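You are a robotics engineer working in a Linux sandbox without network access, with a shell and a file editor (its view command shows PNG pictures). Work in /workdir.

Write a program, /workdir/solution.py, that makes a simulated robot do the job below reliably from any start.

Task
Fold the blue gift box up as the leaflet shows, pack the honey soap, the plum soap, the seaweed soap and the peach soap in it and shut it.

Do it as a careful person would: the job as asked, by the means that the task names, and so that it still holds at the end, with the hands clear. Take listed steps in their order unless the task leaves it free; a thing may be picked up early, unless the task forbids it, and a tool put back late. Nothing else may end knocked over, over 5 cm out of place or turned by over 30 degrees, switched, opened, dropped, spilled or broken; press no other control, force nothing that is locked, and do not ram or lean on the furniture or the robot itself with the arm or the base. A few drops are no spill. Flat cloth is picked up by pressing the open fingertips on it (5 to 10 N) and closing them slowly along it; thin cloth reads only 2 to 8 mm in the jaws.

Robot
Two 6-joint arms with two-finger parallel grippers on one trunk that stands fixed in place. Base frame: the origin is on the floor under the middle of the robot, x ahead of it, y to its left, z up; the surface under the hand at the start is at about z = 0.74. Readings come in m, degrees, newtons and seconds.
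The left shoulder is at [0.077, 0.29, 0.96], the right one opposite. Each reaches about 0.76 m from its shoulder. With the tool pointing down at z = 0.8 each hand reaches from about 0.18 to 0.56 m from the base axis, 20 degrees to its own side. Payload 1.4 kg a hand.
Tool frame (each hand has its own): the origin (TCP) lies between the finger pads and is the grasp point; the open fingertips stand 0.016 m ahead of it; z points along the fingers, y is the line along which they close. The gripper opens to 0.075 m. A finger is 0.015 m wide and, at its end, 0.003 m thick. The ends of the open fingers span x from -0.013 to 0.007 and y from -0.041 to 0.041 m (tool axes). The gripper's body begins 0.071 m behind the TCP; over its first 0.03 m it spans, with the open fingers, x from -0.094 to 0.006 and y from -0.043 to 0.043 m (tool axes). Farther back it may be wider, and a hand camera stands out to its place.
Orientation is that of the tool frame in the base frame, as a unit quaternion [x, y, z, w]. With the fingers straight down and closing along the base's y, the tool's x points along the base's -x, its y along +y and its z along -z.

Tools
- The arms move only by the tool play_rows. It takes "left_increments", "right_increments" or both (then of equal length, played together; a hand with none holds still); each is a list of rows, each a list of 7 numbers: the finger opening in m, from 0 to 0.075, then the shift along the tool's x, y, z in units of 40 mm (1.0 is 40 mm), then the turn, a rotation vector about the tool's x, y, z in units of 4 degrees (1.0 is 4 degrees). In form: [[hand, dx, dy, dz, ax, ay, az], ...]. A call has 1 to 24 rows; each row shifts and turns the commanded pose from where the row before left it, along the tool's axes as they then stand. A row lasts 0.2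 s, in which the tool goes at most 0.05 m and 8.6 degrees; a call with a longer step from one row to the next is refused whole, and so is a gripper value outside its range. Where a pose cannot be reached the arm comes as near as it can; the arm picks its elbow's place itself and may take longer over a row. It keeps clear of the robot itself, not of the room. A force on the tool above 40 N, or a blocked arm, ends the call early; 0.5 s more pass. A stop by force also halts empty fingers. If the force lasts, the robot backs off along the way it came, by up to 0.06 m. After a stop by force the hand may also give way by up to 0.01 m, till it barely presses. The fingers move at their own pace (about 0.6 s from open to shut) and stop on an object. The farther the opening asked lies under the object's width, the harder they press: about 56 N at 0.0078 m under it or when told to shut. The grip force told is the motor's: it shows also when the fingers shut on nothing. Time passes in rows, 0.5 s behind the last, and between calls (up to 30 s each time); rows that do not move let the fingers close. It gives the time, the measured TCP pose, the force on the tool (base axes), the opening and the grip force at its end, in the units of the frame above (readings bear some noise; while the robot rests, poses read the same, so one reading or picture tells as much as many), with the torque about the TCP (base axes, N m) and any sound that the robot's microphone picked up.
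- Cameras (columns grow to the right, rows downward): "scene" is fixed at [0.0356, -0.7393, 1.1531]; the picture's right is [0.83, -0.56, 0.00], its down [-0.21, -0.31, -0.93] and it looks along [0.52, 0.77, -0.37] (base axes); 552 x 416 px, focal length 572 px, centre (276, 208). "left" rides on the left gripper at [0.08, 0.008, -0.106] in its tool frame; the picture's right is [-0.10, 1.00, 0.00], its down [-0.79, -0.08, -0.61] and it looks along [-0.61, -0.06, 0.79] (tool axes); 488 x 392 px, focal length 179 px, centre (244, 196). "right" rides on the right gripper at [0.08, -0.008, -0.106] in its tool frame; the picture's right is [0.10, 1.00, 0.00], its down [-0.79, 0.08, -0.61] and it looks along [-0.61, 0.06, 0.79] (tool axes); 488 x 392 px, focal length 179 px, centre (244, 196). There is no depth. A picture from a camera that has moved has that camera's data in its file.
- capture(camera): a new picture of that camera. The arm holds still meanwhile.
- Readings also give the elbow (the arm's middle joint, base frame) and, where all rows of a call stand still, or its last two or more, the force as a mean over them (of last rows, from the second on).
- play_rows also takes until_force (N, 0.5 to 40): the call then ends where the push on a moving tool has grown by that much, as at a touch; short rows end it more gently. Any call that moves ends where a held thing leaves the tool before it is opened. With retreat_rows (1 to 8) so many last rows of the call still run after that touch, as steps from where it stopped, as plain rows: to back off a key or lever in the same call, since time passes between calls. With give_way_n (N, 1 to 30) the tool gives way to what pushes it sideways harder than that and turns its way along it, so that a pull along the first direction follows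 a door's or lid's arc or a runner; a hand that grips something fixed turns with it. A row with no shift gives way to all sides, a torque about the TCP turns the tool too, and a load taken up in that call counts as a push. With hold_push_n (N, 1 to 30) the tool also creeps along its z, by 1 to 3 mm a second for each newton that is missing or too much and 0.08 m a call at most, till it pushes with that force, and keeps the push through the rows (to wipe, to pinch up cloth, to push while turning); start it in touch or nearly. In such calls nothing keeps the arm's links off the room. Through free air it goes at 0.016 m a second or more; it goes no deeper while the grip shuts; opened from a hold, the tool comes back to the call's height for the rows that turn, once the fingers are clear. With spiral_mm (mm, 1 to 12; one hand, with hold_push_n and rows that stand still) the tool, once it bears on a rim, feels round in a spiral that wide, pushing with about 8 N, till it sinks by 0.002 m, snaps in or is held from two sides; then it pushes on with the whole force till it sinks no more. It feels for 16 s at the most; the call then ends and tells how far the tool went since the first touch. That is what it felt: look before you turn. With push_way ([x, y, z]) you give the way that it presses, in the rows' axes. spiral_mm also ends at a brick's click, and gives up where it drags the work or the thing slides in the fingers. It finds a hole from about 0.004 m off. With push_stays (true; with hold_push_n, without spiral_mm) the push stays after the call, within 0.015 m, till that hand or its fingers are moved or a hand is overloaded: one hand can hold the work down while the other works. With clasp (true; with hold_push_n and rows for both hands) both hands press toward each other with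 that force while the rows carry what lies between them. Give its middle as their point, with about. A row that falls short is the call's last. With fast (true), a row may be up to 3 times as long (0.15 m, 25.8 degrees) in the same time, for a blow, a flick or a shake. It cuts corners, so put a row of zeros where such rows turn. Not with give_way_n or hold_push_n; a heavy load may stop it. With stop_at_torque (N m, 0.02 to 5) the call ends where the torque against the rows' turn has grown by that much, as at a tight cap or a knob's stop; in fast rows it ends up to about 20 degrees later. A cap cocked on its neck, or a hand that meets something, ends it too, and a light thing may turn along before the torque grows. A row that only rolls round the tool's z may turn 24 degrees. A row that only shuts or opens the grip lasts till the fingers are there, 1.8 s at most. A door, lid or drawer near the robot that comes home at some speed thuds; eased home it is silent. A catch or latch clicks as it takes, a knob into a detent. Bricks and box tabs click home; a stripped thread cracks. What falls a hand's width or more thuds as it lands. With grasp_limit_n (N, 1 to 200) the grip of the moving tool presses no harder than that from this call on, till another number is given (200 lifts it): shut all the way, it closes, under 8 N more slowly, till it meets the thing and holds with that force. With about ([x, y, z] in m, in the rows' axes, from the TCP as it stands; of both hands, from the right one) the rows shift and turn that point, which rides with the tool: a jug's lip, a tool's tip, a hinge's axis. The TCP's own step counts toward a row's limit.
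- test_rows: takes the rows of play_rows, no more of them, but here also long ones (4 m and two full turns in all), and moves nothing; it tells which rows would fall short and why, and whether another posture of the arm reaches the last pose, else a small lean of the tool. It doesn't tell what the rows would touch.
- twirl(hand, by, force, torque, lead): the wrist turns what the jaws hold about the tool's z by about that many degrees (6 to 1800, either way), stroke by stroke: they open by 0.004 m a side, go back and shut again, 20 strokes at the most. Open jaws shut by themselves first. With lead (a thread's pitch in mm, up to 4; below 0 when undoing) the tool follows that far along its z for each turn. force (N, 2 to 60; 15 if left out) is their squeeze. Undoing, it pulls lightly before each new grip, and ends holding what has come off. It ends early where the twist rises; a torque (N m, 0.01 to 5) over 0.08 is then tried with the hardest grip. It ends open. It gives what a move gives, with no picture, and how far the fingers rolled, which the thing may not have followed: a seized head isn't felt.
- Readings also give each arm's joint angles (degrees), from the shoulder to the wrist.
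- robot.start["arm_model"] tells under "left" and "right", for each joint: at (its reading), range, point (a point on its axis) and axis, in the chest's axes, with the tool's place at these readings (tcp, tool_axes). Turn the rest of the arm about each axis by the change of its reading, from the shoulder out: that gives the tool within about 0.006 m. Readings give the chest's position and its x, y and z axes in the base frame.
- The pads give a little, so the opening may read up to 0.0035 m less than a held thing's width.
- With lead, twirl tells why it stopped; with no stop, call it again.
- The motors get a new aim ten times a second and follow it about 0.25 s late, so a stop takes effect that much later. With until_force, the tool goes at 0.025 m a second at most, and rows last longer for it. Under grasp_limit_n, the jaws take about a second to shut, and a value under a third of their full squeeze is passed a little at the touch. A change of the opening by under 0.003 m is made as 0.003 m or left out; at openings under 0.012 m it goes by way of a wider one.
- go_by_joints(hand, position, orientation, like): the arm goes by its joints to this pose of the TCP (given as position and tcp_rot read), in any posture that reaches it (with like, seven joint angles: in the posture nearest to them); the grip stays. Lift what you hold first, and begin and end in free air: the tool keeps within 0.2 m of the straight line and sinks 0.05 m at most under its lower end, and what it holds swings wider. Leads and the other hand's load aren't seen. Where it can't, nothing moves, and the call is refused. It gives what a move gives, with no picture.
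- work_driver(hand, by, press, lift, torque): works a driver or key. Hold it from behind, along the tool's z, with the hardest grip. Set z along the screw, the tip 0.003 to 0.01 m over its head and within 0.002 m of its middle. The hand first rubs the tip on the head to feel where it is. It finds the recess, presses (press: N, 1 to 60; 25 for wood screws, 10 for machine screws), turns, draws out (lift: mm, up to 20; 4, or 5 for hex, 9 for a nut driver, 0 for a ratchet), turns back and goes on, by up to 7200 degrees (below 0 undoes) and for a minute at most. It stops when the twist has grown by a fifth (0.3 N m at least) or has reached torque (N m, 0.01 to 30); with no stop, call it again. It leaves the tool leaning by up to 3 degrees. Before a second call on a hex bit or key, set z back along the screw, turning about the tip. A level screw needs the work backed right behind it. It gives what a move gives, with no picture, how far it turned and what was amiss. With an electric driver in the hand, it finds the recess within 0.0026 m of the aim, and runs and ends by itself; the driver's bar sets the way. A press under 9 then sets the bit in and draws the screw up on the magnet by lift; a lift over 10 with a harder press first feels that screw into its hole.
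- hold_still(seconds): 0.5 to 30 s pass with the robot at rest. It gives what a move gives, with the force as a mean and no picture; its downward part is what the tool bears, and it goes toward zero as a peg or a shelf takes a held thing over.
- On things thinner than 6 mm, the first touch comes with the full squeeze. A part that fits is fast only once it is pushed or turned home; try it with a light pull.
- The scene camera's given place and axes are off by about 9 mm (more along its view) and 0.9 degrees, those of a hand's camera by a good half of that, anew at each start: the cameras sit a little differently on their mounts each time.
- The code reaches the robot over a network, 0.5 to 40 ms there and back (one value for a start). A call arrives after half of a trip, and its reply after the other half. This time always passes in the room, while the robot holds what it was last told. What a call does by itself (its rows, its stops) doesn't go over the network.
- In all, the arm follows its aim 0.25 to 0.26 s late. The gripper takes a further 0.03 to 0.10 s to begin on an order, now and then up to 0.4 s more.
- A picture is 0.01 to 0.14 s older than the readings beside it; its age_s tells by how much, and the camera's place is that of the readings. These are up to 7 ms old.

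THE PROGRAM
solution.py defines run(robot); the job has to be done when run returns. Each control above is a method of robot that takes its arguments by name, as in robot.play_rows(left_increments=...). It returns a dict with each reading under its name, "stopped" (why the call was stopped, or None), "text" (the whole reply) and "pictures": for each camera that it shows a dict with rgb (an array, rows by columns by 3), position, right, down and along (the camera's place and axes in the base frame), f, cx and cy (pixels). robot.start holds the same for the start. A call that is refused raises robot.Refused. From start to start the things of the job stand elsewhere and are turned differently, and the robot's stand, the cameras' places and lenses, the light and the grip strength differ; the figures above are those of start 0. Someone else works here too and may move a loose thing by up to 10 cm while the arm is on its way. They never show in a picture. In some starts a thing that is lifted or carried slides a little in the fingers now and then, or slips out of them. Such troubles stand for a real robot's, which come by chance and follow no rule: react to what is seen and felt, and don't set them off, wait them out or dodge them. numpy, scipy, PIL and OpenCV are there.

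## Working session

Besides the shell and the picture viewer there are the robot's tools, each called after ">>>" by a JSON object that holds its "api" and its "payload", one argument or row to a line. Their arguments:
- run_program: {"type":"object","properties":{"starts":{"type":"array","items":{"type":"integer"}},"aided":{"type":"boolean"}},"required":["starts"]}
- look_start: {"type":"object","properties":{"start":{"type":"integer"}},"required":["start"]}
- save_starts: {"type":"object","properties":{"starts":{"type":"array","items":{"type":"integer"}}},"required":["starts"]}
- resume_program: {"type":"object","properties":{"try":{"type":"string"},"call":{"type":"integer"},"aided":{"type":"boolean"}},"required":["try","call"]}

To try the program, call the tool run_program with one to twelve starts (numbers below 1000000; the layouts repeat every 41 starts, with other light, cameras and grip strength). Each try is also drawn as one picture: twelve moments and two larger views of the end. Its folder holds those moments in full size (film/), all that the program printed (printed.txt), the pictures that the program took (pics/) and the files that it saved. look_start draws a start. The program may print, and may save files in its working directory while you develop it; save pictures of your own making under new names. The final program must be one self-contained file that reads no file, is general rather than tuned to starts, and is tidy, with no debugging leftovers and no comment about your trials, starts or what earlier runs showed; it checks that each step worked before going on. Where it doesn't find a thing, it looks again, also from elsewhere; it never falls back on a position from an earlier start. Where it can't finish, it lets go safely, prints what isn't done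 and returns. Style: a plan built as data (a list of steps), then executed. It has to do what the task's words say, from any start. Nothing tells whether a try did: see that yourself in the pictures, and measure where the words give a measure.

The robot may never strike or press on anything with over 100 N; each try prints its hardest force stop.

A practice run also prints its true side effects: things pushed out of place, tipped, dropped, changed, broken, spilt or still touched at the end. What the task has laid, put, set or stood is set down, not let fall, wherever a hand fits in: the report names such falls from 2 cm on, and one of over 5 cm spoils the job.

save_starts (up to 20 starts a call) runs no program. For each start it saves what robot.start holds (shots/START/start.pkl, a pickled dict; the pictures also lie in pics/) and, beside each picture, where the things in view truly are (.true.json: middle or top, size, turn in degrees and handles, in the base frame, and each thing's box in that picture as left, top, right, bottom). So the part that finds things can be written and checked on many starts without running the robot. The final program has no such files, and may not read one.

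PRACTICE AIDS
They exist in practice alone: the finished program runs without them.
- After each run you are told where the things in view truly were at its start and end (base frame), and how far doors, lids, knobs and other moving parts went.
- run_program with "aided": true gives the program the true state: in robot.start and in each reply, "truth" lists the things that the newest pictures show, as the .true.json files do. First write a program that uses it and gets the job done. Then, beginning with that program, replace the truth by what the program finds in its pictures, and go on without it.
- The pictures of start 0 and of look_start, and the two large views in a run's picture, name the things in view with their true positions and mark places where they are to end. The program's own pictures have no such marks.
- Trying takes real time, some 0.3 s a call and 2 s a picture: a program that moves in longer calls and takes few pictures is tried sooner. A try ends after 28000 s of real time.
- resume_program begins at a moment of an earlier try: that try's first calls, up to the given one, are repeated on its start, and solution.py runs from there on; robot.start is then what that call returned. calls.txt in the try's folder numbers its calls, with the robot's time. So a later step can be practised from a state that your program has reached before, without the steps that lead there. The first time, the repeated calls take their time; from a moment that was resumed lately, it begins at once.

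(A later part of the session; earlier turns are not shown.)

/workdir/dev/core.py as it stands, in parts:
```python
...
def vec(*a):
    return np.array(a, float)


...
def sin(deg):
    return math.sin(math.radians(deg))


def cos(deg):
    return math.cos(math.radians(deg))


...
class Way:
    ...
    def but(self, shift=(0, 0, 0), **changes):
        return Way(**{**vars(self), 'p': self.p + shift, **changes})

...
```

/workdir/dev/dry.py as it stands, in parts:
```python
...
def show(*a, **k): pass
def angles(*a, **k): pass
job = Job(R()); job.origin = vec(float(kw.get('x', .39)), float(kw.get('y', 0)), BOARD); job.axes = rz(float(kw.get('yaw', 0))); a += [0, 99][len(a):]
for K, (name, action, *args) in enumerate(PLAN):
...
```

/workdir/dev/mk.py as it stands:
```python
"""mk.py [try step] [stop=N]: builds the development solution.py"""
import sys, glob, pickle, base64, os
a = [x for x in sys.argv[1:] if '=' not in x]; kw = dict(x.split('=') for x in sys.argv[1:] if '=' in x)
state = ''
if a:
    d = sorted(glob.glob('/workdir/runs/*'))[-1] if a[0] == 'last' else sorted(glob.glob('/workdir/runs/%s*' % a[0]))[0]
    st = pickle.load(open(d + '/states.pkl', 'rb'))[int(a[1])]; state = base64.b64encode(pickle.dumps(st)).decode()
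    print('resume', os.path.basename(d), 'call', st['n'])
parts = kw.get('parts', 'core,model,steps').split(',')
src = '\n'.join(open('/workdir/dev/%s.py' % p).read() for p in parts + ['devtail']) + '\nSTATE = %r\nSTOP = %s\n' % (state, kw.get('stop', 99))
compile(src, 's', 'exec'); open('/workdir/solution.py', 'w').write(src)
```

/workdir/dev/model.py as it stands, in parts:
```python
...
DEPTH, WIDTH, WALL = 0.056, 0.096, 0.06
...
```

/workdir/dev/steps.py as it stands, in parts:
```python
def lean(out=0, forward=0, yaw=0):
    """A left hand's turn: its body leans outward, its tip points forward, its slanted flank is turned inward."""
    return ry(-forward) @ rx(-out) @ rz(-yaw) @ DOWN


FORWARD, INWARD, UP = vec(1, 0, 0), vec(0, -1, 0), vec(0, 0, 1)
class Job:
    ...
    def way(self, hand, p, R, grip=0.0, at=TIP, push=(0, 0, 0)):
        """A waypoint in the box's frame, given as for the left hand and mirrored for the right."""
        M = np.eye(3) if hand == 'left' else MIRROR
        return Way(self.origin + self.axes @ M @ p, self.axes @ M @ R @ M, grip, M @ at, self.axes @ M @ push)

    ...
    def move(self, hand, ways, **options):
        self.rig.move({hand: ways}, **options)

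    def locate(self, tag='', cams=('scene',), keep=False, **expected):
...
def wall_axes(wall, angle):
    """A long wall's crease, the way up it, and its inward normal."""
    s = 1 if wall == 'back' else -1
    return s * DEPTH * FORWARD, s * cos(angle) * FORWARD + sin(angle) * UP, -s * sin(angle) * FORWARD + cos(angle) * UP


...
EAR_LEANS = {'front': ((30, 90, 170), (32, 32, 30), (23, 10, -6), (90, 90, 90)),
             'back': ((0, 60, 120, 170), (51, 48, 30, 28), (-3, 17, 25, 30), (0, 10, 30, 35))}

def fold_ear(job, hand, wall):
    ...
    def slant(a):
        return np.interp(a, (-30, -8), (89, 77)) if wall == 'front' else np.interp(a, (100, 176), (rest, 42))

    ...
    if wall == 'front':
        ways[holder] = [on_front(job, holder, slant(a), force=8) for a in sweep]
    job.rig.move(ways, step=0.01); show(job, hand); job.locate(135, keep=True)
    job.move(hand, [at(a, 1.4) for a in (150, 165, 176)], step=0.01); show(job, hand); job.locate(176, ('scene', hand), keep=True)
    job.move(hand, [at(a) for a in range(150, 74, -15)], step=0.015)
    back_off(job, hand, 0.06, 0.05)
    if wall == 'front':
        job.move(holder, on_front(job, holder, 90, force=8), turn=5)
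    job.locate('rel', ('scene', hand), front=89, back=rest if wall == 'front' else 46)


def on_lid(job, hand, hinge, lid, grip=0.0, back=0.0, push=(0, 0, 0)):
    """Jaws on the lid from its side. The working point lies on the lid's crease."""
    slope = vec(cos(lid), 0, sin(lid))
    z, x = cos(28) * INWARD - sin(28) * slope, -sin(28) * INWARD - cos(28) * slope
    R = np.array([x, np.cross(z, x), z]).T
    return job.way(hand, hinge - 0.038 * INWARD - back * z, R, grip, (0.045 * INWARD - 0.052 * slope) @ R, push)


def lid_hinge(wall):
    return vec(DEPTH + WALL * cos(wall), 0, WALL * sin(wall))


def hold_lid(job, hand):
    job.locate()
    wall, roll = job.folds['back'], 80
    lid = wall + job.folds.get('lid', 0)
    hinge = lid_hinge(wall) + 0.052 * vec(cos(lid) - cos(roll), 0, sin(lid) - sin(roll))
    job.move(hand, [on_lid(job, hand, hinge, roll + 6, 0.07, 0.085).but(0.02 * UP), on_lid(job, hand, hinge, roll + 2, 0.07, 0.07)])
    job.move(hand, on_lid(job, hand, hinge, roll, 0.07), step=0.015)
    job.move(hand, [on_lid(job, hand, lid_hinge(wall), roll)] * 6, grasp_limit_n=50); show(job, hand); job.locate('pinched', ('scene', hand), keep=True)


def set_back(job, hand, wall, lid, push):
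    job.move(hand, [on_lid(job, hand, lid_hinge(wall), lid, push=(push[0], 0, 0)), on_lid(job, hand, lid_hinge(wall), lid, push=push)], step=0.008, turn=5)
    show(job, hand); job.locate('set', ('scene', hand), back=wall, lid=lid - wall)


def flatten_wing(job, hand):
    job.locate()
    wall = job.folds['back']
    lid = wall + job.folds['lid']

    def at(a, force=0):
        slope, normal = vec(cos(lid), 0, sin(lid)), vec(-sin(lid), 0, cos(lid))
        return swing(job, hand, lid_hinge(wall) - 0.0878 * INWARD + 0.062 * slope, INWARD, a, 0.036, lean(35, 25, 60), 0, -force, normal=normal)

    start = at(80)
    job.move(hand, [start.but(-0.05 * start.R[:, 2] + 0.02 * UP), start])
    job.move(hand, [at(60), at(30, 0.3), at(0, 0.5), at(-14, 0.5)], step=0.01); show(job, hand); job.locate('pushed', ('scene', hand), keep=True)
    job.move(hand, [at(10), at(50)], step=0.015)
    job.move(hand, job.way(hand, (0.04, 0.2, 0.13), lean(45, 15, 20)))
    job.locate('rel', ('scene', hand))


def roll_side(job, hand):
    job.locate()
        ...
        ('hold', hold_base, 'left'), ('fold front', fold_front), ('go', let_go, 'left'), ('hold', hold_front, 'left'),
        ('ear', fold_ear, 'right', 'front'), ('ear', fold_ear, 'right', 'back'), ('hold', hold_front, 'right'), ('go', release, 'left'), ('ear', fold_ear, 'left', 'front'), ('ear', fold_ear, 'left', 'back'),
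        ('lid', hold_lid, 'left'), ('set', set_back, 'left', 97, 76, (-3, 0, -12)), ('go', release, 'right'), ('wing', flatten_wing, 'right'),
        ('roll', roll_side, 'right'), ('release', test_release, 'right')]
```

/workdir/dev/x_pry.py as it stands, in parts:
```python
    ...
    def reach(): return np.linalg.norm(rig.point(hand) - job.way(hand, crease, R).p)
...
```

>>> {"api": "resume_program", "payload": {
  "try": "046_start23",
  "call": 169,
  "aided": true
}}

```text
start 23: the program ran to its end; ended at 354 s after 44 calls; force stops 0; side effects: gift box front is still touched; picture: runs/047_start23/film.png
truly, at the start (base frame, m): blue gift box middle [0.444, -0.01, 0.75], turned -90.0 degrees; honey soap middle [0.576, 0.369, 0.758], turned -109.0 degrees; blue gift box inside top [0.448, -0.01, 0.751], turned -90.0 degrees; plum soap middle [0.37, -0.324, 0.758], turned -51.0 degrees; seaweed soap middle [0.493, 0.327, 0.758], turned 129.0 degrees; peach soap middle [0.5, -0.272, 0.758], turned 41.0 degrees; blue gift box right front ear middle [0.36, -0.128, 0.75], turned to -0.0 degrees (shut 90.0, open 0.0); blue gift box front wall middle [0.358, -0.01, 0.75], turned to 0.0 degrees (shut 90.0, open 0.0); blue gift box right outer wall middle [0.444, -0.136, 0.75], turned to 0.0 degrees (shut 90.0, open 0.0); blue gift box right wall top middle [0.444, -0.168, 0.75], turned to -0.0 degrees (shut 90.0, open 0.0); blue gift box left front ear middle [0.36, 0.108, 0.75], turned to -0.0 degrees (shut 90.0, open 0.0); blue gift box right inner wall middle [0.444, -0.2, 0.75], turned to -0.0 degrees (shut 90.0, open 0.0); blue gift box left outer wall middle [0.444, 0.116, 0.75], turned to 0.0 degrees (shut 90.0, open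 0.0); blue gift box right back ear middle [0.528, -0.128, 0.75], turned to 0.0 degrees (shut 90.0, open 0.0); blue gift box back wall middle [0.53, -0.01, 0.75], turned to -0.0 degrees (shut 90.0, open 0.0); gift box work board middle [0.528, -0.01, 0.744], turned -90.0 degrees
truly, at the end (base frame, m): blue gift box middle [0.399, -0.02, 0.75], turned -95.0 degrees; blue gift box inside top [0.403, -0.02, 0.751], turned -95.0 degrees; plum soap middle [0.37, -0.324, 0.758], turned -51.0 degrees; seaweed soap middle [0.493, 0.327, 0.758], turned 129.0 degrees; peach soap middle [0.5, -0.272, 0.758], turned 41.0 degrees; blue gift box right front ear middle [0.359, -0.11, 0.778], turned to 89.6 degrees (shut 90.0, open 0.0); blue gift box front wall middle [0.343, -0.015, 0.78], turned to 89.9 degrees (shut 90.0, open 0.0); blue gift box right outer wall middle [0.388, -0.145, 0.75], turned to 0.6 degrees (shut 90.0, open 0.0); blue gift box right back ear middle [0.449, -0.118, 0.788], turned to 88.9 degrees (shut 90.0, open 0.0); blue gift box right wall top middle [0.385, -0.177, 0.751], turned to 1.1 degrees (shut 90.0, open 0.0); blue gift box left back ear middle [0.465, 0.069, 0.788], turned to 88.6 degrees (shut 90.0, open 0.0); blue gift box left lid wing middle [0.551, 0.078, 0.827], turned to 0.1 degrees (shut 90.0, open 0.0); blue gift box left inner wall middle [0.415, 0.167, 0.762], turned to 23.7 degrees (shut 90.0, open 0.0); blue gift box left front ear middle [0.375, 0.076, 0.778], turned to 91.1 degrees (shut 90.0, open 0.0); blue gift box right inner wall middle [0.383, -0.207, 0.762], turned to 20.2 degrees (shut 90.0, open 0.0); blue gift box left wall top middle [0.412, 0.138, 0.75], turned to -0.2 degrees (shut 90.0, open 0.0)
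truly, parts that move: blue gift box right front ear turns from 90 (shut) to 0 (open) degrees: -0 at the start, -39.2 to 172 on the way, 89.6 at the end; blue gift box front wall turns from 90 (shut) to 0 (open) degrees: 0 at the start, 0 to 89.9 on the way, 89.9 at the end; blue gift box right outer wall turns from 90 (shut) to 0 (open) degrees: 0 at the start, 0 to 1.3 on the way, 0.6 at the end; blue gift box right wall top turns from 90 (shut) to 0 (open) degrees: -0 at the start, -0 to 1.1 on the way, 1.1 at the end; blue gift box left front ear turns from 90 (shut) to 0 (open) degrees: -0 at the start, -39.2 to 172 on the way, 91.1 at the end; blue gift box right inner wall turns from 90 (shut) to 0 (open) degrees: -0 at the start, -0 to 20.2 on the way, 20.2 at the end; blue gift box left outer wall turns from 90 (shut) to 0 (open) degrees: 0 at the start, 0 to 0.1 on the way, 0.1 at the end; blue gift box right back ear turns from 90 (shut) to 0 (open) degrees: 0 at the start, -1 to 172 on the way, 88.9 at the end
```

```bash
cd /workdir; dev/log | cut -c1-200
```

```text
STEP 13 ear #169
  #170  bw=64 fw=86 lfe=-38 liw=24 l=-8 rfe=90 riw=20 rlw=27 rwt=1 [0.392, -0.018, 0.75] -94.0 
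 t312  r [ 51. -68.  36.] err [ 0. -1.  1.] F [ 1.2  1.1 -1.5] g0.0
  #173 135 bw=52 fw=85 lfe=-38 liw=24 l=-8 rbe=136 rfe=90 riw=20 rlw=59 rwt=1 [0.394, -0.016, 0.75] -92.0 
 t313  r [ 74. -58.  19.] err [-1. -2.  2.] F [ 2.6  1.4 -3.8] g0.0
  #176 176 bw=33 fw=85 lfe=-38 liw=24 l=-8 rbe=172 rfe=90 riw=20 rlw=58 rwt=1 [0.394, -0.016, 0.75] -92.0 
  #180 rel bw=46 fw=85 lfe=-38 liw=24 l=-8 rbe=89 rfe=90 riw=20 rlw=58 rwt=1 [0.394, -0.017, 0.75] -93.0 
STEP 14 hold #180
  #181  bw=46 fw=85 lfe=-38 liw=24 l=-8 rbe=89 rfe=90 riw=20 rlw=58 rwt=1 [0.394, -0.017, 0.75] -93.0 
 t325  r [-60. -54.  44.] err [-1. -2. -1.] F [ 1.2  0.7 -8.7] g1.5
STEP 15 go #184
STEP 16 ear #186
  #187  bw=46 fw=86 lfe=-38 liw=24 l=-8 rbe=89 rfe=90 riw=20 rlw=58 rwt=1 [0.395, -0.017, 0.75] -93.0 
 t335  l [-37.  68.  31.] err [-4.  1. -1.] F [-0.6 -0.5 -0.1] g0.0
  #190 135 bw=46 fw=78 lfe=157 liw=24 l=-8 rbe=89 rfe=90 riw=20 rlw=58 rwt=1 [0.399, -0.02, 0.75] -95.0 
 t336  l [-59.  58.  26.] err [7. 2. 1.] F [-2.4 -0.7 -1. ] g0.0
  #193 176 bw=46 fw=78 lfe=172 liw=24 l=-8 rbe=89 rfe=90 riw=20 rlw=58 rwt=1 [0.399, -0.019, 0.75] -95.0 
  #198 rel bw=46 fw=90 lfe=91 liw=24 l=-8 rbe=89 rfe=90 riw=20 rlw=58 rwt=1 [0.399, -0.019, 0.75] -95.0 
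STEP 17 ear #198
  #199  bw=46 fw=90 lfe=91 liw=24 l=-8 rbe=89 rfe=90 riw=20 rlw=58 rwt=1 [0.399, -0.019, 0.75] -95.0 
 t349  l [57. 68. 36.] err [-2. -0.  1.] F [ 0.7 -0.9 -1.2] g0.0
  #202 135 bw=50 fw=90 lbe=141 lfe=91 liw=24 l=-8 rbe=89 rfe=90 riw=20 rlw=58 rwt=1 [0.399, -0.02, 0.75] -95.0 
 t350  l [74. 58. 19.] err [1. 2. 1.] F [ 0.9 -0.6 -1.6] g0.0
  #205 176 bw=42 fw=90 lbe=172 lfe=91 liw=24 l=-8 rbe=89 rfe=90 riw=20 rlw=58 rwt=1 [0.399, -0.02, 0.75] -95.0 
  #209 rel bw=42 fw=90 lbe=89 lfe=91 liw=24 l=-8 rbe=89 rfe=90 riw=20 rlw=58 rwt=1 [0.399, -0.02, 0.75] -95.0 
STEP 18 lid #209
  #210  bw=42 fw=90 lbe=89 lfe=91 liw=24 l=-8 rbe=89 rfe=90 riw=20 rlw=58 rwt=1 [0.399, -0.02, 0.75] -95.0 
FAILED Trouble('the left hand cannot reach [0.547 0.067 0.799]')
[('hold_lid', 'job.move(hand, [on_lid(job, hand, hinge, roll + 6, 0.07, 0.085).but(0.'), ('move', 'self.rig.move({hand: ways}, **options)')]
  #213 end bw=42 fw=90 lbe=89 lfe=91 liw=24 l=-8 rbe=89 rfe=90 riw=20 rlw=58 rwt=1 [0.399, -0.02, 0.75] -95.0 
```

```bash
cd /workdir
python3 - <<'E'
s=open('dev/steps.py').read()
s=s.replace("'back': ((0, 60, 120, 170), (51, 48, 30, 28), (-3, 17, 25, 30), (0, 10, 30, 35))}","'back': ((0, 30, 60, 90, 120, 170), (46, 50, 50, 40, 30, 28), (-5, 2, 18, 30, 30, 30), (5, 0, 0, 5, 35, 70))}")
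s=s.replace("np.interp(a, (100, 176), (rest, 42))","np.interp(a, (120, 176), (rest, rest - 5))")
s=s.replace("front=89, back=rest if wall == 'front' else 46)","front=89)")
s=s.replace("    job.locate('rel', ('scene', hand))\n\n\ndef roll_side","    job.locate('rel', ('scene', hand), **{hand + ' wing': 0})\n\n\ndef roll_side")
s=s.replace('''def flatten_wing''','''def leave_lid(job, hand):
    now = job.rig.way[hand].but(push=(0, 0, 0))
    job.move(hand, [now] + [now.but(grip=0.04)] * 3, newton=6)
    job.move(hand, [on_lid(job, hand, lid_hinge(job.folds['back']), 80, 0.04, back) for back in (0.03, 0.075)] + [job.way(hand, (0.03, 0.19, 0.14), lean(40, 10, 45), 0.04)])


def flatten_wing''')
a=s.index("        ('ear', fold_ear, 'right', 'front')")
s=s[:a]+'''        ('ear', fold_ear, 'right', 'front'), ('hold', hold_front, 'right'), ('go', release, 'left'), ('ear', fold_ear, 'left', 'front'),
        ('lid', hold_lid, 'left'), ('set', set_back, 'left', 83, 73, (-1, 0, -8)), ('go', release, 'right'), ('wing', flatten_wing, 'right'), ('ear', fold_ear, 'right', 'back'),
        ('lid', hold_lid, 'right'), ('set', set_back, 'right', 83, 73, (-1, 0, -8)), ('go', leave_lid, 'left'), ('ear', fold_ear, 'left', 'back'),
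        ('set', set_back, 'right', 96, 78, (-3, 0, -12)), ('roll', roll_side, 'left'), ('release', test_release, 'left')]
'''
open('dev/steps.py','w').write(s)
E
python3 dev/dry.py 16 27 x=.40 y=-.02 yaw=-6;  python3 dev/mk.py 046_start23 17
```

```text
16 lid
17 set
18 go
19 wing
20 ear
    fold_ear 269 {'r palm/right wing': 6}
    fold_ear 271 {'r palm/right wing': 5}
21 lid
22 set
23 go
24 ear
    fold_ear 269 {'l palm/left wing': 6}
    fold_ear 271 {'l palm/left wing': 5}
25 set
26 roll
    roll_side 331 {'l low palm': 25}
    roll_side 332 {'l low palm': 24, 'l palm/left inner': 6, 'l low cam': 20}
    roll_side 341 {'l low cam': 22}
27 release
resume 046_start23 call 193
```

>>> {"api": "resume_program", "payload": {
  "try": "046_start23",
  "call": 193,
  "aided": true
}}

```text
start 23: the program ran to its end; ended at 404 s after 71 calls; force stops 0; side effects: gift box lid is still touched; gift box right dust is still touched; gift box flap is still touched; gift box left inner is still touched; picture: runs/048_start23/film.png
truly, at the start (base frame, m): blue gift box middle [0.444, -0.01, 0.75], turned -90.0 degrees; honey soap middle [0.576, 0.369, 0.758], turned -109.0 degrees; blue gift box inside top [0.448, -0.01, 0.751], turned -90.0 degrees; plum soap middle [0.37, -0.324, 0.758], turned -51.0 degrees; seaweed soap middle [0.493, 0.327, 0.758], turned 129.0 degrees; peach soap middle [0.5, -0.272, 0.758], turned 41.0 degrees; blue gift box right front ear middle [0.36, -0.128, 0.75], turned to -0.0 degrees (shut 90.0, open 0.0); blue gift box front wall middle [0.358, -0.01, 0.75], turned to 0.0 degrees (shut 90.0, open 0.0); blue gift box right outer wall middle [0.444, -0.136, 0.75], turned to 0.0 degrees (shut 90.0, open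 0.0); blue gift box right wall top middle [0.444, -0.168, 0.75], turned to -0.0 degrees (shut 90.0, open 0.0); blue gift box left front ear middle [0.36, 0.108, 0.75], turned to -0.0 degrees (shut 90.0, open 0.0); blue gift box right inner wall middle [0.444, -0.2, 0.75], turned to -0.0 degrees (shut 90.0, open 0.0); blue gift box left outer wall middle [0.444, 0.116, 0.75], turned to 0.0 degrees (shut 90.0, open 0.0); blue gift box right back ear middle [0.528, -0.128, 0.75], turned to 0.0 degrees (shut 90.0, open 0.0); blue gift box back wall middle [0.53, -0.01, 0.75], turned to -0.0 degrees (shut 90.0, open 0.0); gift box work board middle [0.528, -0.01, 0.744], turned -90.0 degrees
truly, at the end (base frame, m): blue gift box middle [0.291, -0.039, 0.812], turned -100.0 degrees; honey soap middle [0.576, 0.369, 0.758], turned -109.0 degrees; blue gift box inside top [0.293, -0.039, 0.808], turned -100.0 degrees; plum soap middle [0.37, -0.324, 0.758], turned -51.0 degrees; seaweed soap middle [0.493, 0.327, 0.758], turned 129.0 degrees; peach soap middle [0.5, -0.272, 0.758], turned 41.0 degrees; blue gift box right lid wing middle [0.357, -0.162, 0.815], turned to 8.2 degrees (shut 90.0, open 0.0); blue gift box left outer wall middle [0.314, 0.085, 0.81], turned to 1.9 degrees (shut 90.0, open 0.0); blue gift box right back ear middle [0.312, -0.138, 0.784], turned to 89.8 degrees (shut 90.0, open 0.0); blue gift box left wall top middle [0.322, 0.116, 0.809], turned to 13.2 degrees (shut 90.0, open 0.0); blue gift box right front ear middle [0.297, -0.14, 0.852], turned to 77.1 degrees (shut 90.0, open 0.0); blue gift box left front ear middle [0.331, 0.053, 0.847], turned to 82.8 degrees (shut 90.0, open 0.0); blue gift box lid middle [0.379, -0.055, 0.81],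 turned to 68.5 degrees (shut 90.0, open 0.0); blue gift box left inner wall middle [0.351, 0.125, 0.814], turned to 51.9 degrees (shut 90.0, open 0.0); blue gift box right outer wall middle [0.269, -0.163, 0.815], turned to -0.9 degrees (shut 90.0, open 0.0); blue gift box left back ear middle [0.349, 0.069, 0.755], turned to -0.2 degrees (shut 90.0, open 0.0)
truly, parts that move: blue gift box right front ear turns from 90 (shut) to 0 (open) degrees: -0 at the start, -0 to 89.6 on the way, 77.1 at the end; blue gift box front wall turns from 90 (shut) to 0 (open) degrees: 0 at the start, 0 to 90.2 on the way, 87.8 at the end; blue gift box right outer wall turns from 90 (shut) to 0 (open) degrees: 0 at the start, -1.2 to 0.8 on the way, -0.9 at the end; blue gift box right wall top turns from 90 (shut) to 0 (open) degrees: -0 at the start, -0 to 1.1 on the way, 1.1 at the end; blue gift box left front ear turns from 90 (shut) to 0 (open) degrees: -0 at the start, -38.4 to 172 on the way, 82.8 at the end; blue gift box right inner wall turns from 90 (shut) to 0 (open) degrees: -0 at the start, -0 to 20.2 on the way, 20.2 at the end; blue gift box left outer wall turns from 90 (shut) to 0 (open) degrees: 0 at the start, 0 to 2.5 on the way, 1.9 at the end; blue gift box right back ear turns from 90 (shut) to 0 (open) degrees: 0 at the start, -1 to 172 on the way, 89.8 at the end
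```

```bash
cd /workdir; dev/log | cut -c1-200
```

```text
STEP 17 set #193
 t334  l [63. 38. 60.] err [10.  4. -4.] F [-2.3 -0.2 -7.5] g1.1
  #196 set bw=70 fw=90 lfe=91 liw=24 l=11 rfe=90 riw=20 rlw=27 rwt=1 [0.399, -0.022, 0.75] -97.0 
STEP 18 go #196
STEP 19 wing #198
  #199  bw=70 fw=90 lfe=91 liw=24 l=11 rfe=90 riw=20 rlw=27 rwt=1 [0.399, -0.022, 0.75] -97.0 
 t340  r [  95. -123.  116.] err [-2.  1.  1.] F [ 0.9 -0.  -0.6] g0.0
  #203 pushed bw=69 fw=90 lfe=91 liw=24 l=12 rfe=90 riw=20 rlw=-17 rwt=1 [0.398, -0.022, 0.75] -96.0 
  #207 rel bw=68 fw=90 lfe=91 liw=24 l=12 rfe=90 riw=20 rlw=-4 rwt=1 [0.398, -0.022, 0.75] -96.0 
STEP 20 ear #207
  #208  bw=68 fw=90 lfe=91 liw=24 l=12 rfe=90 riw=20 rlw=-4 rwt=1 [0.398, -0.022, 0.75] -96.0 
 t350  r [ 43. -68.  34.] err [ 1. -4.  2.] F [ 2.1  2.1 -2.6] g0.0
  #211 135 bw=61 fw=90 lfe=91 liw=24 l=19 rbe=133 rfe=90 riw=20 rlw=136 rwt=1 [0.393, -0.015, 0.75] -95.0 
 t352  r [ 65. -58.  24.] err [-3. -7.  2.] F [ 5.5  2.8 -6.4] g0.0
  #214 176 bw=61 fw=90 lfe=91 liw=24 l=31 rbe=172 rfe=90 riw=20 rlw=140 rwt=1 [0.392, -0.016, 0.761] -94.0 11
  #218 rel bw=53 fw=90 lfe=91 liw=24 l=34 rbe=90 rfe=77 riw=20 rlw=34 rwt=1 [0.384, -0.016, 0.758] -94.0 7
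STEP 21 lid #218
  #219  bw=53 fw=90 lfe=91 liw=24 l=34 rbe=90 rfe=77 riw=20 rlw=34 rwt=1 [0.384, -0.016, 0.758] -94.0 7
 t362  r [ 92. -38.  48.] err [-0. -3.  2.] F [ 0.4  1.4 -1.2] g1.5
  #224 pinched bw=53 fw=90 lfe=91 liw=24 l=33 rbe=90 rfe=77 riw=20 rlw=4 rwt=1 [0.379, -0.014, 0.757] -95.0 7
STEP 22 set #224
 t364  r [ 63. -38.  60.] err [  8.  -9. -17.] F [-2.4 -1.2 -4.5] g1.5
  #227 set bw=53 fw=90 lfe=91 liw=24 l=35 rbe=90 rfe=77 riw=20 rlw=3 rwt=1 [0.359, -0.014, 0.762] -95.0 12
STEP 23 go #227
STEP 24 ear #229
  #230  bw=53 fw=90 lfe=91 liw=24 l=32 rbe=90 rfe=77 riw=20 rlw=4 rwt=1 [0.352, -0.013, 0.763] -96.0 13
 t376  l [52. 68. 36.] err [ 1. -4.  4.] F [ 0.5 -0.3 -1.2] g0.0
  #233 135 bw=53 fw=88 lfe=91 liw=24 low=2 l=46 rbe=90 rfe=77 riw=20 rlw=2 rwt=1 [0.348, -0.019, 0.779] -97.0 27
 t377  l [71. 58. 21.] err [ 2.  2. -0.] F [ 0.5 -0.2 -0.5] g0.0
  #236 176 bw=53 fw=88 lfe=84 liw=24 low=2 l=46 rbe=90 rfe=77 riw=20 rlw=2 rwt=1 [0.348, -0.019, 0.779] -97.0 26
  #240 rel bw=52 fw=88 lfe=83 liw=24 low=2 l=45 rbe=90 rfe=77 riw=20 rlw=2 rwt=1 [0.347, -0.019, 0.777] -97.0 25
STEP 25 set #240
 t384  r [ 50. -38.  60.] err [-35. -18. -37.] F [-1.  -0.8 -4.5] g1.5
  #243 set bw=52 fw=88 lfe=83 liw=24 low=2 l=50 rbe=90 rfe=77 riw=20 rlw=2 rwt=1 [0.267, -0.014, 0.782] -101.0 33
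STEP 26 roll #243
  #244  bw=52 fw=88 lfe=83 liw=24 low=2 l=50 rbe=90 rfe=77 riw=20 rlw=2 rwt=1 [0.267, -0.014, 0.782] -101.0 33
 t392  l [-12.  99.  44.] err [  4.  14. -16.] F [ -0.2 -13.3   0.2] g0.0
  #248 up bw=52 fw=88 lfe=83 liw=49 low=2 lwt=14 l=74 rbe=90 rfe=77 riw=20 rlw=13 rwt=1 [0.276, -0.047, 0.813] -96.0 68
 t394  l [-12.  98.  44.] err [ -4.  20. -24.] F [ 0.3 -9.3  2.3] g59.2
  #251 open bw=75 fw=88 lfe=83 liw=49 low=2 lwt=13 l=75 rbe=96 rfe=77 riw=20 rlw=18 rwt=1 [0.272, -0.07, 0.831] -85.0 81
 t397  l [-12.  98.  40.] err [  2.  23. -20.] F [  1.3 -10.5 -15. ] g55.5
  #254 68 bw=75 fw=88 lfe=83 liw=52 low=2 lwt=13 l=77 rbe=105 rfe=77 riw=20 rlw=18 rwt=1 [0.276, -0.073, 0.83] -85.0 82
 t400  l [-12.  98.  34.] err [-2.  7.  3.] F [  5.9 -51.1 -66.4] g50.3
  #257 100 bw=75 fw=88 lfe=83 liw=53 low=2 lwt=12 l=68 rbe=90 rfe=77 riw=20 rlw=6 row=-1 rwt=1 [0.288, -0.036, 0.809] -101.0 73
 t402  l [-12.  98.  26.] err [-5.  1. 21.] F [   7.4 -113.6 -124.1] g31.4
  #260 140 bw=81 fw=88 lfe=83 liw=51 low=2 lwt=12 l=66 rbe=90 rfe=77 riw=20 rlw=7 rwt=1 [0.292, -0.037, 0.809] -101.0 78
   NOTE 261 left hand out of reach, approached as far as the arm can: row 6 (row 6: the arm would meet the robot's body; short by 0.001 m and 3.0 degrees)
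FAILED Trouble('a move ended early: out of reach')
[('roll_side', 'job.move(hand, [jaws(a, np.interp(a, (50, 160), (0.044, 0.022))) for a'), ('move', 'self.rig.move({hand: ways}, **options)')]
  #264 end bw=81 fw=88 lfe=83 liw=52 low=2 lwt=13 l=68 rbe=90 rfe=77 riw=20 rlw=8 rwt=1 [0.291, -0.039, 0.812] -100.0 80
```

```bash
cd /workdir
cut -c1-170 runs/043_start23/log.txt | tail -42; grep -n "def hold_ear" -A16 runs/043_start23/solution.py;  grep -n "def flatten_back" -A16 runs/043_start23/solution.py; grep -n "def on_ear" -A10 runs/043_start23/solution.py
```

```text
  #184  bw=34 fw=79 lfe=-39 liw=24 rbe=88 rfe=91 riw=20 rlw=53 rwt=1 [0.41, -0.008, 0.751] -84.0 1
 t333  l [-36.  68.  30.] err [-3. -1.  0.] F [-0.5 -0.1 -0.1] g0.0
  #187 135 bw=34 fw=78 lfe=152 liw=24 rbe=88 rfe=91 riw=20 rlw=53 rwt=1 [0.412, -0.009, 0.75] -85.0 
 t334  l [-59.  58.  26.] err [5. 4. 1.] F [-2.  -1.  -1.2] g0.0
  #190 176 bw=34 fw=78 lfe=172 liw=24 rbe=88 rfe=91 riw=20 rlw=53 rwt=1 [0.412, -0.009, 0.75] -85.0 
  #194 rel bw=34 fw=78 lfe=91 liw=24 rbe=88 rfe=91 riw=20 rlw=53 rwt=1 [0.412, -0.009, 0.75] -85.0 
STEP 17 ear #194
  #196  bw=34 fw=90 lfe=91 liw=24 rbe=88 rfe=91 riw=20 rlw=53 rwt=1 [0.412, -0.009, 0.75] -85.0 
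 t348  l [63. 68. 36.] err [-1.  0. -0.] F [ 0.3 -0.5 -0.6] g0.0
  #199 135 bw=42 fw=90 lbe=138 lfe=91 liw=24 rbe=88 rfe=91 riw=20 rlw=53 rwt=1 [0.413, -0.009, 0.75] -85.0 
 t349  l [76. 58. 17.] err [ 1.  3. -0.] F [ 0.2 -0.1 -0.8] g0.0
  #202 176 bw=37 fw=90 lbe=170 lfe=91 liw=24 rbe=88 rfe=91 riw=20 rlw=53 rwt=1 [0.413, -0.009, 0.75] -85.0 
  #206 rel bw=37 fw=90 lbe=87 lfe=91 liw=24 rbe=88 rfe=91 riw=20 rlw=53 rwt=1 [0.413, -0.009, 0.75] -85.0 
STEP 18 by ear #206
  #207  bw=37 fw=90 lbe=87 lfe=91 liw=24 rbe=88 rfe=91 riw=20 rlw=53 rwt=1 [0.413, -0.009, 0.75] -85.0 
 t362  l [63. 92. 45.] err [-1.  6. -1.] F [-0.1 -1.   0.1] g1.9
  #212 pinched bw=36 fw=90 lbe=84 lfe=91 liw=24 rbe=88 rfe=91 riw=20 rlw=53 rwt=1 [0.413, -0.009, 0.75] -86.0 
 t364  l [23. 92. 32.] err [21.  8.  6.] F [-3.4 -2.  -5.4] g1.9
  #215 upright bw=59 fw=90 lbe=86 lfe=91 liw=24 rbe=88 rfe=91 riw=20 rlw=53 rwt=1 [0.413, -0.009, 0.75] -86.0 
 t366  l [23. 92. 32.] err [19. 11.  5.] F [ -2.7  -2.1 -13.6] g1.1
  #218 firm bw=59 fw=90 lbe=85 lfe=91 liw=24 rbe=88 rfe=91 riw=20 rlw=53 rwt=1 [0.413, -0.009, 0.75] -86.0 
STEP 19 go #218
STEP 20 roll #220
  #221  bw=59 fw=90 lbe=84 lfe=91 liw=24 rbe=88 rfe=91 riw=20 rlw=53 rwt=1 [0.414, -0.01, 0.75] -85.0 
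 t378  r [-12. -99.  44.] err [-0. -3. -1.] F [0.6 3.4 0.1] g0.0
  #225 up bw=59 fw=90 lbe=92 lfe=91 liw=24 low=5 rbe=87 rfe=91 riw=21 rlw=53 row=58 rwt=2 [0.405, -0.004, 0.767] -91.0 11
 t380  r [-12. -98.  44.] err [-1. -1. -2.] F [0.2 1.4 0.1] g60.3
  #228 open bw=62 fw=90 lbe=108 lfe=90 liw=24 low=13 rbe=87 rfe=91 riw=16 rlw=53 row=83 [0.384, 0.013, 0.771] -104.0 12
 t382  r [-12. -98.  40.] err [ -8. -14.  -6.] F [ 2.4  5.8 -3.4] g57.0
  #231 68 bw=62 fw=90 lbe=111 lfe=90 liw=24 low=14 rbe=90 rfe=91 riw=16 rlw=53 row=90 [0.38, 0.018, 0.773] -107.0 14
 t384  r [-12. -98.  34.] err [  1. -23.  -2.] F [ 1.7  6.2 -4.8] g50.0
  #234 100 bw=61 fw=90 lbe=104 lfe=90 liw=24 low=9 rbe=90 rfe=91 riw=16 rlw=53 row=90 [0.387, 0.011, 0.765] -102.0 9
 t387  r [-12. -98.  26.] err [  8. -17.   7.] F [ 0.3  3.3 -4.2] g32.9
  #237 140 bw=60 fw=90 lbe=98 lfe=90 liw=24 low=6 rbe=91 rfe=104 riw=16 rlw=53 row=91 rwt=6 [0.394, 0.005, 0.761] -97.0 6
 t389  r [-12. -98.  22.] err [  5. -14.  10.] F [ 1.4  2.2 -5.7] g14.4
  #240 168 bw=60 fw=90 lbe=97 lfe=90 liw=24 low=6 rbe=91 rfe=101 riw=18 rlw=53 row=91 rwt=8 [0.395, 0.005, 0.759] -96.0 5
 t391  r [-12. -93.  22.] err [ 4. -4.  3.] F [-0.1  0.8 -1.3] g0.0
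  #243 shut bw=60 fw=90 lbe=96 lfe=90 liw=24 low=6 rbe=91 rfe=98 riw=30 rlw=53 row=91 rwt=8 [0.396, 0.004, 0.759] -96.0 5
STEP 21 release #243
 t393  r [-12. -93.  22.] err [  1. -18.   1.] F [ 0.6  3.1 -2.5] g29.6
  #246 released bw=60 fw=90 lbe=96 lfe=90 liw=24 low=5 rbe=91 rfe=112 riw=22 rlw=53 row=91 rwt=6 [0.396, 0.005, 0.758] -96.0 5
  #249 away bw=60 fw=90 lbe=98 lfe=90 liw=24 low=6 rbe=91 rfe=91 riw=22 rlw=53 row=70 rwt=4 [0.395, 0.006, 0.761] -97.0 6
435:def flatten_back(job):
436-    hand = 'right'
437-    R = lean(50, 5)
438-    job.move(hand, [job.way(hand, p, R) for p in ((0.11, 0.2, 0.09), (0.135, 0.17, 0.015), (0.135, 0.13, 0.012))])
439-    def arc(points, across, along=0, step=0.012):
440-        job.move(hand, [swing(job, hand, vec(DEPTH, 0.072, 0), -FORWARD, a, r, lean(50, np.interp(a, (10, 70), (5, -6))), along, across) for a, r in points], step=step)
441-        show(job, hand)
442-    arc(((20, 0.08), (40, 0.078), (60, 0.076), (80, 0.07), (95, 0.06), (108, 0.055)), 2); job.locate(108)
443-    arc([(a, 0.055) for a in range(95, 34, -15)], 0); job.locate('rel', back=48)
444-    job.move(hand, job.way(hand, (0.1, 0.2, 0.07), lean(50, 0)))
445-    back_off(job, 'left', 0.03, 0.07)
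446-
447-
448-def hold_base(job, hand):
449-    job.locate()
450-    park(job, OTHER[hand])
451-    press(job, hand, (0.04, 0.064), lean(33, 5, 90), 20)
```

```bash
cd /workdir; python3 - <<'E'
s=open('dev/steps.py').read()
# flow C again
s=s.replace("'back': ((0, 30, 60, 90, 120, 170), (46, 50, 50, 40, 30, 28), (-5, 2, 18, 30, 30, 30), (5, 0, 0, 5, 35, 70))}","'back': ((0, 60, 120, 170), (51, 48, 30, 28), (-3, 17, 25, 30), (0, 10, 30, 35))}")
s=s.replace("np.interp(a, (120, 176), (rest, rest - 5))","np.interp(a, (100, 176), (rest, 42))")
s=s.replace("job.locate('rel', ('scene', hand), front=89)","job.locate('rel', ('scene', hand), front=89, back=rest if wall == 'front' else 43)")
a=s.index("def on_lid"); b=s.index("def flatten_wing")
s=s[:a]+'''def lid_hinge(wall):
    return vec(DEPTH + WALL * cos(wall), 0, WALL * sin(wall))


def hold_ear(job, hand):
    job.locate()
    rest = job.folds['back']

    def at(wall, grip=0.0, back=0.0, push=(0, 0, 0), out=0):
        crease, up, normal = wall_axes('back', wall)
        R = lean(out, wall - rest + 2)
        return job.way(hand, crease - 0.0935 * INWARD + 0.03 * up + 0.04 * normal - back * R[:, 2], R, grip, vec(0, 0, 0), push)

    job.move(hand, [at(rest, 0.035, back) for back in (0.08, 0.045)])
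    job.move(hand, at(rest, 0.035), step=0.012)
    job.move(hand, [at(rest)] * 6, grasp_limit_n=45); show(job, hand); job.locate('pinched', ('scene', hand), keep=True)
    job.move(hand, [at(a, push=(-1, 0, -2)) for a in np.linspace(rest, 92, 6)] + [at(92, push=(-1, 0, -13), out=-3)], step=0.008, turn=5)
    show(job, hand); job.locate('upright', ('scene', hand), back=90)


'''+s[b:]
s=s.replace("start = at(80)\n","start = at(job.folds[hand + ' wing'] + 45)\n").replace("[at(60), at(30, 0.3)","[at(job.folds[hand + ' wing']), at(30, 0.3)")
a=s.index("        ('ear', fold_ear, 'right', 'front')")
s=s[:a]+'''        ('ear', fold_ear, 'right', 'front'), ('ear', fold_ear, 'right', 'back'), ('hold', hold_front, 'right'), ('go', release, 'left'), ('ear', fold_ear, 'left', 'front'), ('ear', fold_ear, 'left', 'back'),
        ('hold ear', hold_ear, 'left'), ('go', release, 'right'), ('wing', flatten_wing, 'right'),
        ('roll', roll_side, 'right'), ('release', test_release, 'right')]
'''
open('dev/steps.py','w').write(s)
E
sed -i "s/job = Job(R());/job = Job(R()); job.folds.update({'lid': -8, 'right wing': 58});/" dev/dry.py
python3 dev/dry.py 18 27 x=.40 y=-.02 yaw=-5;  python3 dev/mk.py 047_start23 18
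```

```text
18 hold ear
    hold_ear 294 {'l low cam': 12}
19 go
20 wing
21 roll
    roll_side 318 {'r low palm': 25}
    roll_side 319 {'r low palm': 24, 'r palm/right inner': 6, 'r low cam': 20}
    roll_side 328 {'r low cam': 22}
22 release
resume 047_start23 call 209
```

```bash
cd /workdir; sed -i "s/R = lean(out, wall - rest + 2)/R = lean(out, wall - rest - 3)/; s/0.03 \* up + 0.04 \* normal - back/0.04 * up + 0.034 * normal - back/" dev/steps.py
python3 dev/dry.py 18 18 x=.40 y=-.02 yaw=-5 all=1;  python3 dev/mk.py 047_start23 18
```

```text
18 hold ear
    hold_ear 291 {'l IK': -32, 'l J4': 0}
    hold_ear 292 {'l IK': -14, 'l J4': 0}
    hold_ear 293 {'l J4': 10, 'l finger/left back ear': 0}
    hold_ear 294 {'l J4': 10, 'l finger/left back ear': 0, 'l finger/left front ear': 7}
resume 047_start23 call 209
```

>>> {"api": "resume_program", "payload": {
  "try": "047_start23",
  "call": 209,
  "aided": true
}}

```text
start 23: the program ran to its end; ended at 354 s after 4 calls; force stops 0; side effects: gift box front is still touched; picture: runs/049_start23/film.png
truly, at the start (base frame, m): blue gift box middle [0.444, -0.01, 0.75], turned -90.0 degrees; honey soap middle [0.576, 0.369, 0.758], turned -109.0 degrees; blue gift box inside top [0.448, -0.01, 0.751], turned -90.0 degrees; plum soap middle [0.37, -0.324, 0.758], turned -51.0 degrees; seaweed soap middle [0.493, 0.327, 0.758], turned 129.0 degrees; peach soap middle [0.5, -0.272, 0.758], turned 41.0 degrees; blue gift box right front ear middle [0.36, -0.128, 0.75], turned to -0.0 degrees (shut 90.0, open 0.0); blue gift box front wall middle [0.358, -0.01, 0.75], turned to 0.0 degrees (shut 90.0, open 0.0); blue gift box right outer wall middle [0.444, -0.136, 0.75], turned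 to 0.0 degrees (shut 90.0, open 0.0); blue gift box right wall top middle [0.444, -0.168, 0.75], turned to -0.0 degrees (shut 90.0, open 0.0); blue gift box left front ear middle [0.36, 0.108, 0.75], turned to -0.0 degrees (shut 90.0, open 0.0); blue gift box right inner wall middle [0.444, -0.2, 0.75], turned to -0.0 degrees (shut 90.0, open 0.0); blue gift box left outer wall middle [0.444, 0.116, 0.75], turned to 0.0 degrees (shut 90.0, open 0.0); blue gift box right back ear middle [0.528, -0.128, 0.75], turned to 0.0 degrees (shut 90.0, open 0.0); blue gift box back wall middle [0.53, -0.01, 0.75], turned to -0.0 degrees (shut 90.0, open 0.0); gift box work board middle [0.528, -0.01, 0.744], turned -90.0 degrees
truly, at the end (base frame, m): blue gift box middle [0.399, -0.02, 0.75], turned -95.0 degrees; blue gift box inside top [0.403, -0.02, 0.751], turned -95.0 degrees; plum soap middle [0.37, -0.324, 0.758], turned -51.0 degrees; seaweed soap middle [0.493, 0.327, 0.758], turned 129.0 degrees; peach soap middle [0.5, -0.272, 0.758], turned 41.0 degrees; blue gift box right front ear middle [0.359, -0.11, 0.778], turned to 89.6 degrees (shut 90.0, open 0.0); blue gift box front wall middle [0.343, -0.015, 0.78], turned to 89.9 degrees (shut 90.0, open 0.0); blue gift box right outer wall middle [0.388, -0.145, 0.75], turned to 0.6 degrees (shut 90.0, open 0.0); blue gift box right back ear middle [0.449, -0.118, 0.788], turned to 88.9 degrees (shut 90.0, open 0.0); blue gift box right wall top middle [0.385, -0.177, 0.751], turned to 1.1 degrees (shut 90.0, open 0.0); blue gift box left back ear middle [0.465, 0.069, 0.788], turned to 88.6 degrees (shut 90.0, open 0.0); blue gift box left lid wing middle [0.551, 0.078, 0.827], turned to 0.1 degrees (shut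 90.0, open 0.0); blue gift box left inner wall middle [0.415, 0.167, 0.762], turned to 23.7 degrees (shut 90.0, open 0.0); blue gift box left front ear middle [0.375, 0.076, 0.778], turned to 91.1 degrees (shut 90.0, open 0.0); blue gift box right inner wall middle [0.383, -0.207, 0.762], turned to 20.2 degrees (shut 90.0, open 0.0); blue gift box left wall top middle [0.412, 0.138, 0.75], turned to -0.2 degrees (shut 90.0, open 0.0)
truly, parts that move: blue gift box right front ear turns from 90 (shut) to 0 (open) degrees: -0 at the start, -0 to 89.6 on the way, 89.6 at the end; blue gift box front wall turns from 90 (shut) to 0 (open) degrees: 0 at the start, 0 to 89.9 on the way, 89.9 at the end; blue gift box right outer wall turns from 90 (shut) to 0 (open) degrees: 0 at the start, 0 to 0.8 on the way, 0.6 at the end; blue gift box right wall top turns from 90 (shut) to 0 (open) degrees: -0 at the start, -0 to 1.1 on the way, 1.1 at the end; blue gift box left front ear turns from 90 (shut) to 0 (open) degrees: -0 at the start, -38.4 to 172 on the way, 91.1 at the end; blue gift box right inner wall turns from 90 (shut) to 0 (open) degrees: -0 at the start, -0 to 20.2 on the way, 20.2 at the end; blue gift box left outer wall turns from 90 (shut) to 0 (open) degrees: 0 at the start, 0 to 0.1 on the way, 0.1 at the end; blue gift box right back ear turns from 90 (shut) to 0 (open) degrees: 0 at the start, -1 to 172 on the way, 88.9 at the end
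```

```bash
cd /workdir; dev/log | cut -c1-200
```

```text
STEP 18 hold ear #209
  #210  bw=42 fw=90 lbe=89 lfe=91 liw=24 l=-8 rbe=89 rfe=90 riw=20 rlw=58 rwt=1 [0.399, -0.02, 0.75] -95.0 
FAILED Trouble('the left hand cannot reach [0.474 0.067 0.881]')
[('hold_ear', 'job.move(hand, [at(rest, 0.035, back) for back in (0.08, 0.045)])'), ('move', 'self.rig.move({hand: ways}, **options)')]
  #213 end bw=42 fw=90 lbe=89 lfe=91 liw=24 l=-8 rbe=89 rfe=90 riw=20 rlw=58 rwt=1 [0.399, -0.02, 0.75] -95.0 
```

```bash
cd /workdir; sed -i "s/R = lean(out, wall - rest - 3)/R = lean(out, wall - rest - 3 + 250 * back)/" dev/steps.py
python3 dev/dry.py 18 18 x=.40 y=-.02 yaw=-5 all=1;  python3 dev/mk.py 047_start23 18
```

```text
18 hold ear
    hold_ear 292 {'l J4': 10}
    hold_ear 293 {'l J4': 10, 'l finger/left back ear': 0}
    hold_ear 294 {'l J4': 10, 'l finger/left back ear': 0, 'l finger/left front ear': 7}
resume 047_start23 call 209
```

>>> {"api": "resume_program", "payload": {
  "try": "047_start23",
  "call": 209,
  "aided": true
}}

```text
start 23: the program ran to its end; ended at 395 s after 44 calls; force stops 1, the hardest at 48 N; side effects: gift box left back ear is still touched; gift box right side is still touched; gift box right roll is still touched; gift box right inner is still touched; picture: runs/050_start23/film.png
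truly, at the start (base frame, m): blue gift box middle [0.444, -0.01, 0.75], turned -90.0 degrees; honey soap middle [0.576, 0.369, 0.758], turned -109.0 degrees; blue gift box inside top [0.448, -0.01, 0.751], turned -90.0 degrees; plum soap middle [0.37, -0.324, 0.758], turned -51.0 degrees; seaweed soap middle [0.493, 0.327, 0.758], turned 129.0 degrees; peach soap middle [0.5, -0.272, 0.758], turned 41.0 degrees; blue gift box right front ear middle [0.36, -0.128, 0.75], turned to -0.0 degrees (shut 90.0, open 0.0); blue gift box front wall middle [0.358, -0.01, 0.75], turned to 0.0 degrees (shut 90.0, open 0.0); blue gift box right outer wall middle [0.444, -0.136, 0.75], turned to 0.0 degrees (shut 90.0, open 0.0); blue gift box right wall top middle [0.444, -0.168, 0.75], turned to -0.0 degrees (shut 90.0, open 0.0); blue gift box left front ear middle [0.36, 0.108, 0.75], turned to -0.0 degrees (shut 90.0, open 0.0); blue gift box right inner wall middle [0.444, -0.2, 0.75], turned to -0.0 degrees (shut 90.0, open 0.0); blue gift box left outer wall middle [0.444, 0.116, 0.75], turned to 0.0 degrees (shut 90.0, open 0.0); blue gift box right back ear middle [0.528, -0.128, 0.75], turned to 0.0 degrees (shut 90.0, open 0.0); blue gift box back wall middle [0.53, -0.01, 0.75], turned to -0.0 degrees (shut 90.0, open 0.0); gift box work board middle [0.528, -0.01, 0.744], turned -90.0 degrees
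truly, at the end (base frame, m): blue gift box middle [0.395, -0.012, 0.751], turned -91.0 degrees; honey soap middle [0.576, 0.369, 0.758], turned -109.0 degrees; plum soap middle [0.371, -0.324, 0.758], turned -51.0 degrees; seaweed soap middle [0.493, 0.327, 0.758], turned 129.0 degrees; peach soap middle [0.501, -0.272, 0.758], turned 41.0 degrees; blue gift box left back ear middle [0.426, 0.081, 0.78], turned to 88.9 degrees (shut 90.0, open 0.0); blue gift box right wall top middle [0.393, -0.106, 0.812], turned to 46.0 degrees (shut 90.0, open 0.0); blue gift box right inner wall middle [0.392, -0.094, 0.842], turned to -24.4 degrees (shut 90.0, open 0.0); blue gift box right outer wall middle [0.393, -0.108, 0.781], turned to 90.0 degrees (shut 90.0, open 0.0); blue gift box right front ear middle [0.361, -0.105, 0.779], turned to 89.7 degrees (shut 90.0, open 0.0); blue gift box left outer wall middle [0.397, 0.114, 0.753], turned to 0.7 degrees (shut 90.0, open 0.0); blue gift box left front ear middle [0.364, 0.082, 0.781], turned to 91.0 degrees (shut 90.0, open 0.0); blue gift box left wall top middle [0.397, 0.147, 0.753], turned to -0.2 degrees (shut 90.0, open 0.0); blue gift box right lid wing middle [0.444, -0.083, 0.869], turned to 142.5 degrees (shut 90.0, open 0.0); blue gift box left lid wing middle [0.46, 0.096, 0.868], turned to 0.1 degrees (shut 90.0, open 0.0); blue gift box back wall middle [0.45, -0.013, 0.782], turned to 91.9 degrees (shut 90.0, open 0.0)
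truly, parts that move: blue gift box right front ear turns from 90 (shut) to 0 (open) degrees: -0 at the start, -0 to 95.3 on the way, 89.7 at the end; blue gift box front wall turns from 90 (shut) to 0 (open) degrees: 0 at the start, 0 to 91.8 on the way, 88.1 at the end; blue gift box right outer wall turns from 90 (shut) to 0 (open) degrees: 0 at the start, 0 to 90.5 on the way, 90 at the end; blue gift box right wall top turns from 90 (shut) to 0 (open) degrees: -0 at the start, -8.9 to 69 on the way, 46 at the end; blue gift box left front ear turns from 90 (shut) to 0 (open) degrees: -0 at the start, -0 to 91.1 on the way, 91 at the end; blue gift box right inner wall turns from 90 (shut) to 0 (open) degrees: -0 at the start, -66.1 to 20.2 on the way, -24.4 at the end; blue gift box left outer wall turns from 90 (shut) to 0 (open) degrees: 0 at the start, 0 to 0.7 on the way, 0.7 at the end; blue gift box right back ear turns from 90 (shut) to 0 (open) degrees: 0 at the start, 0 to 89.3 on the way, 89.3 at the end
```

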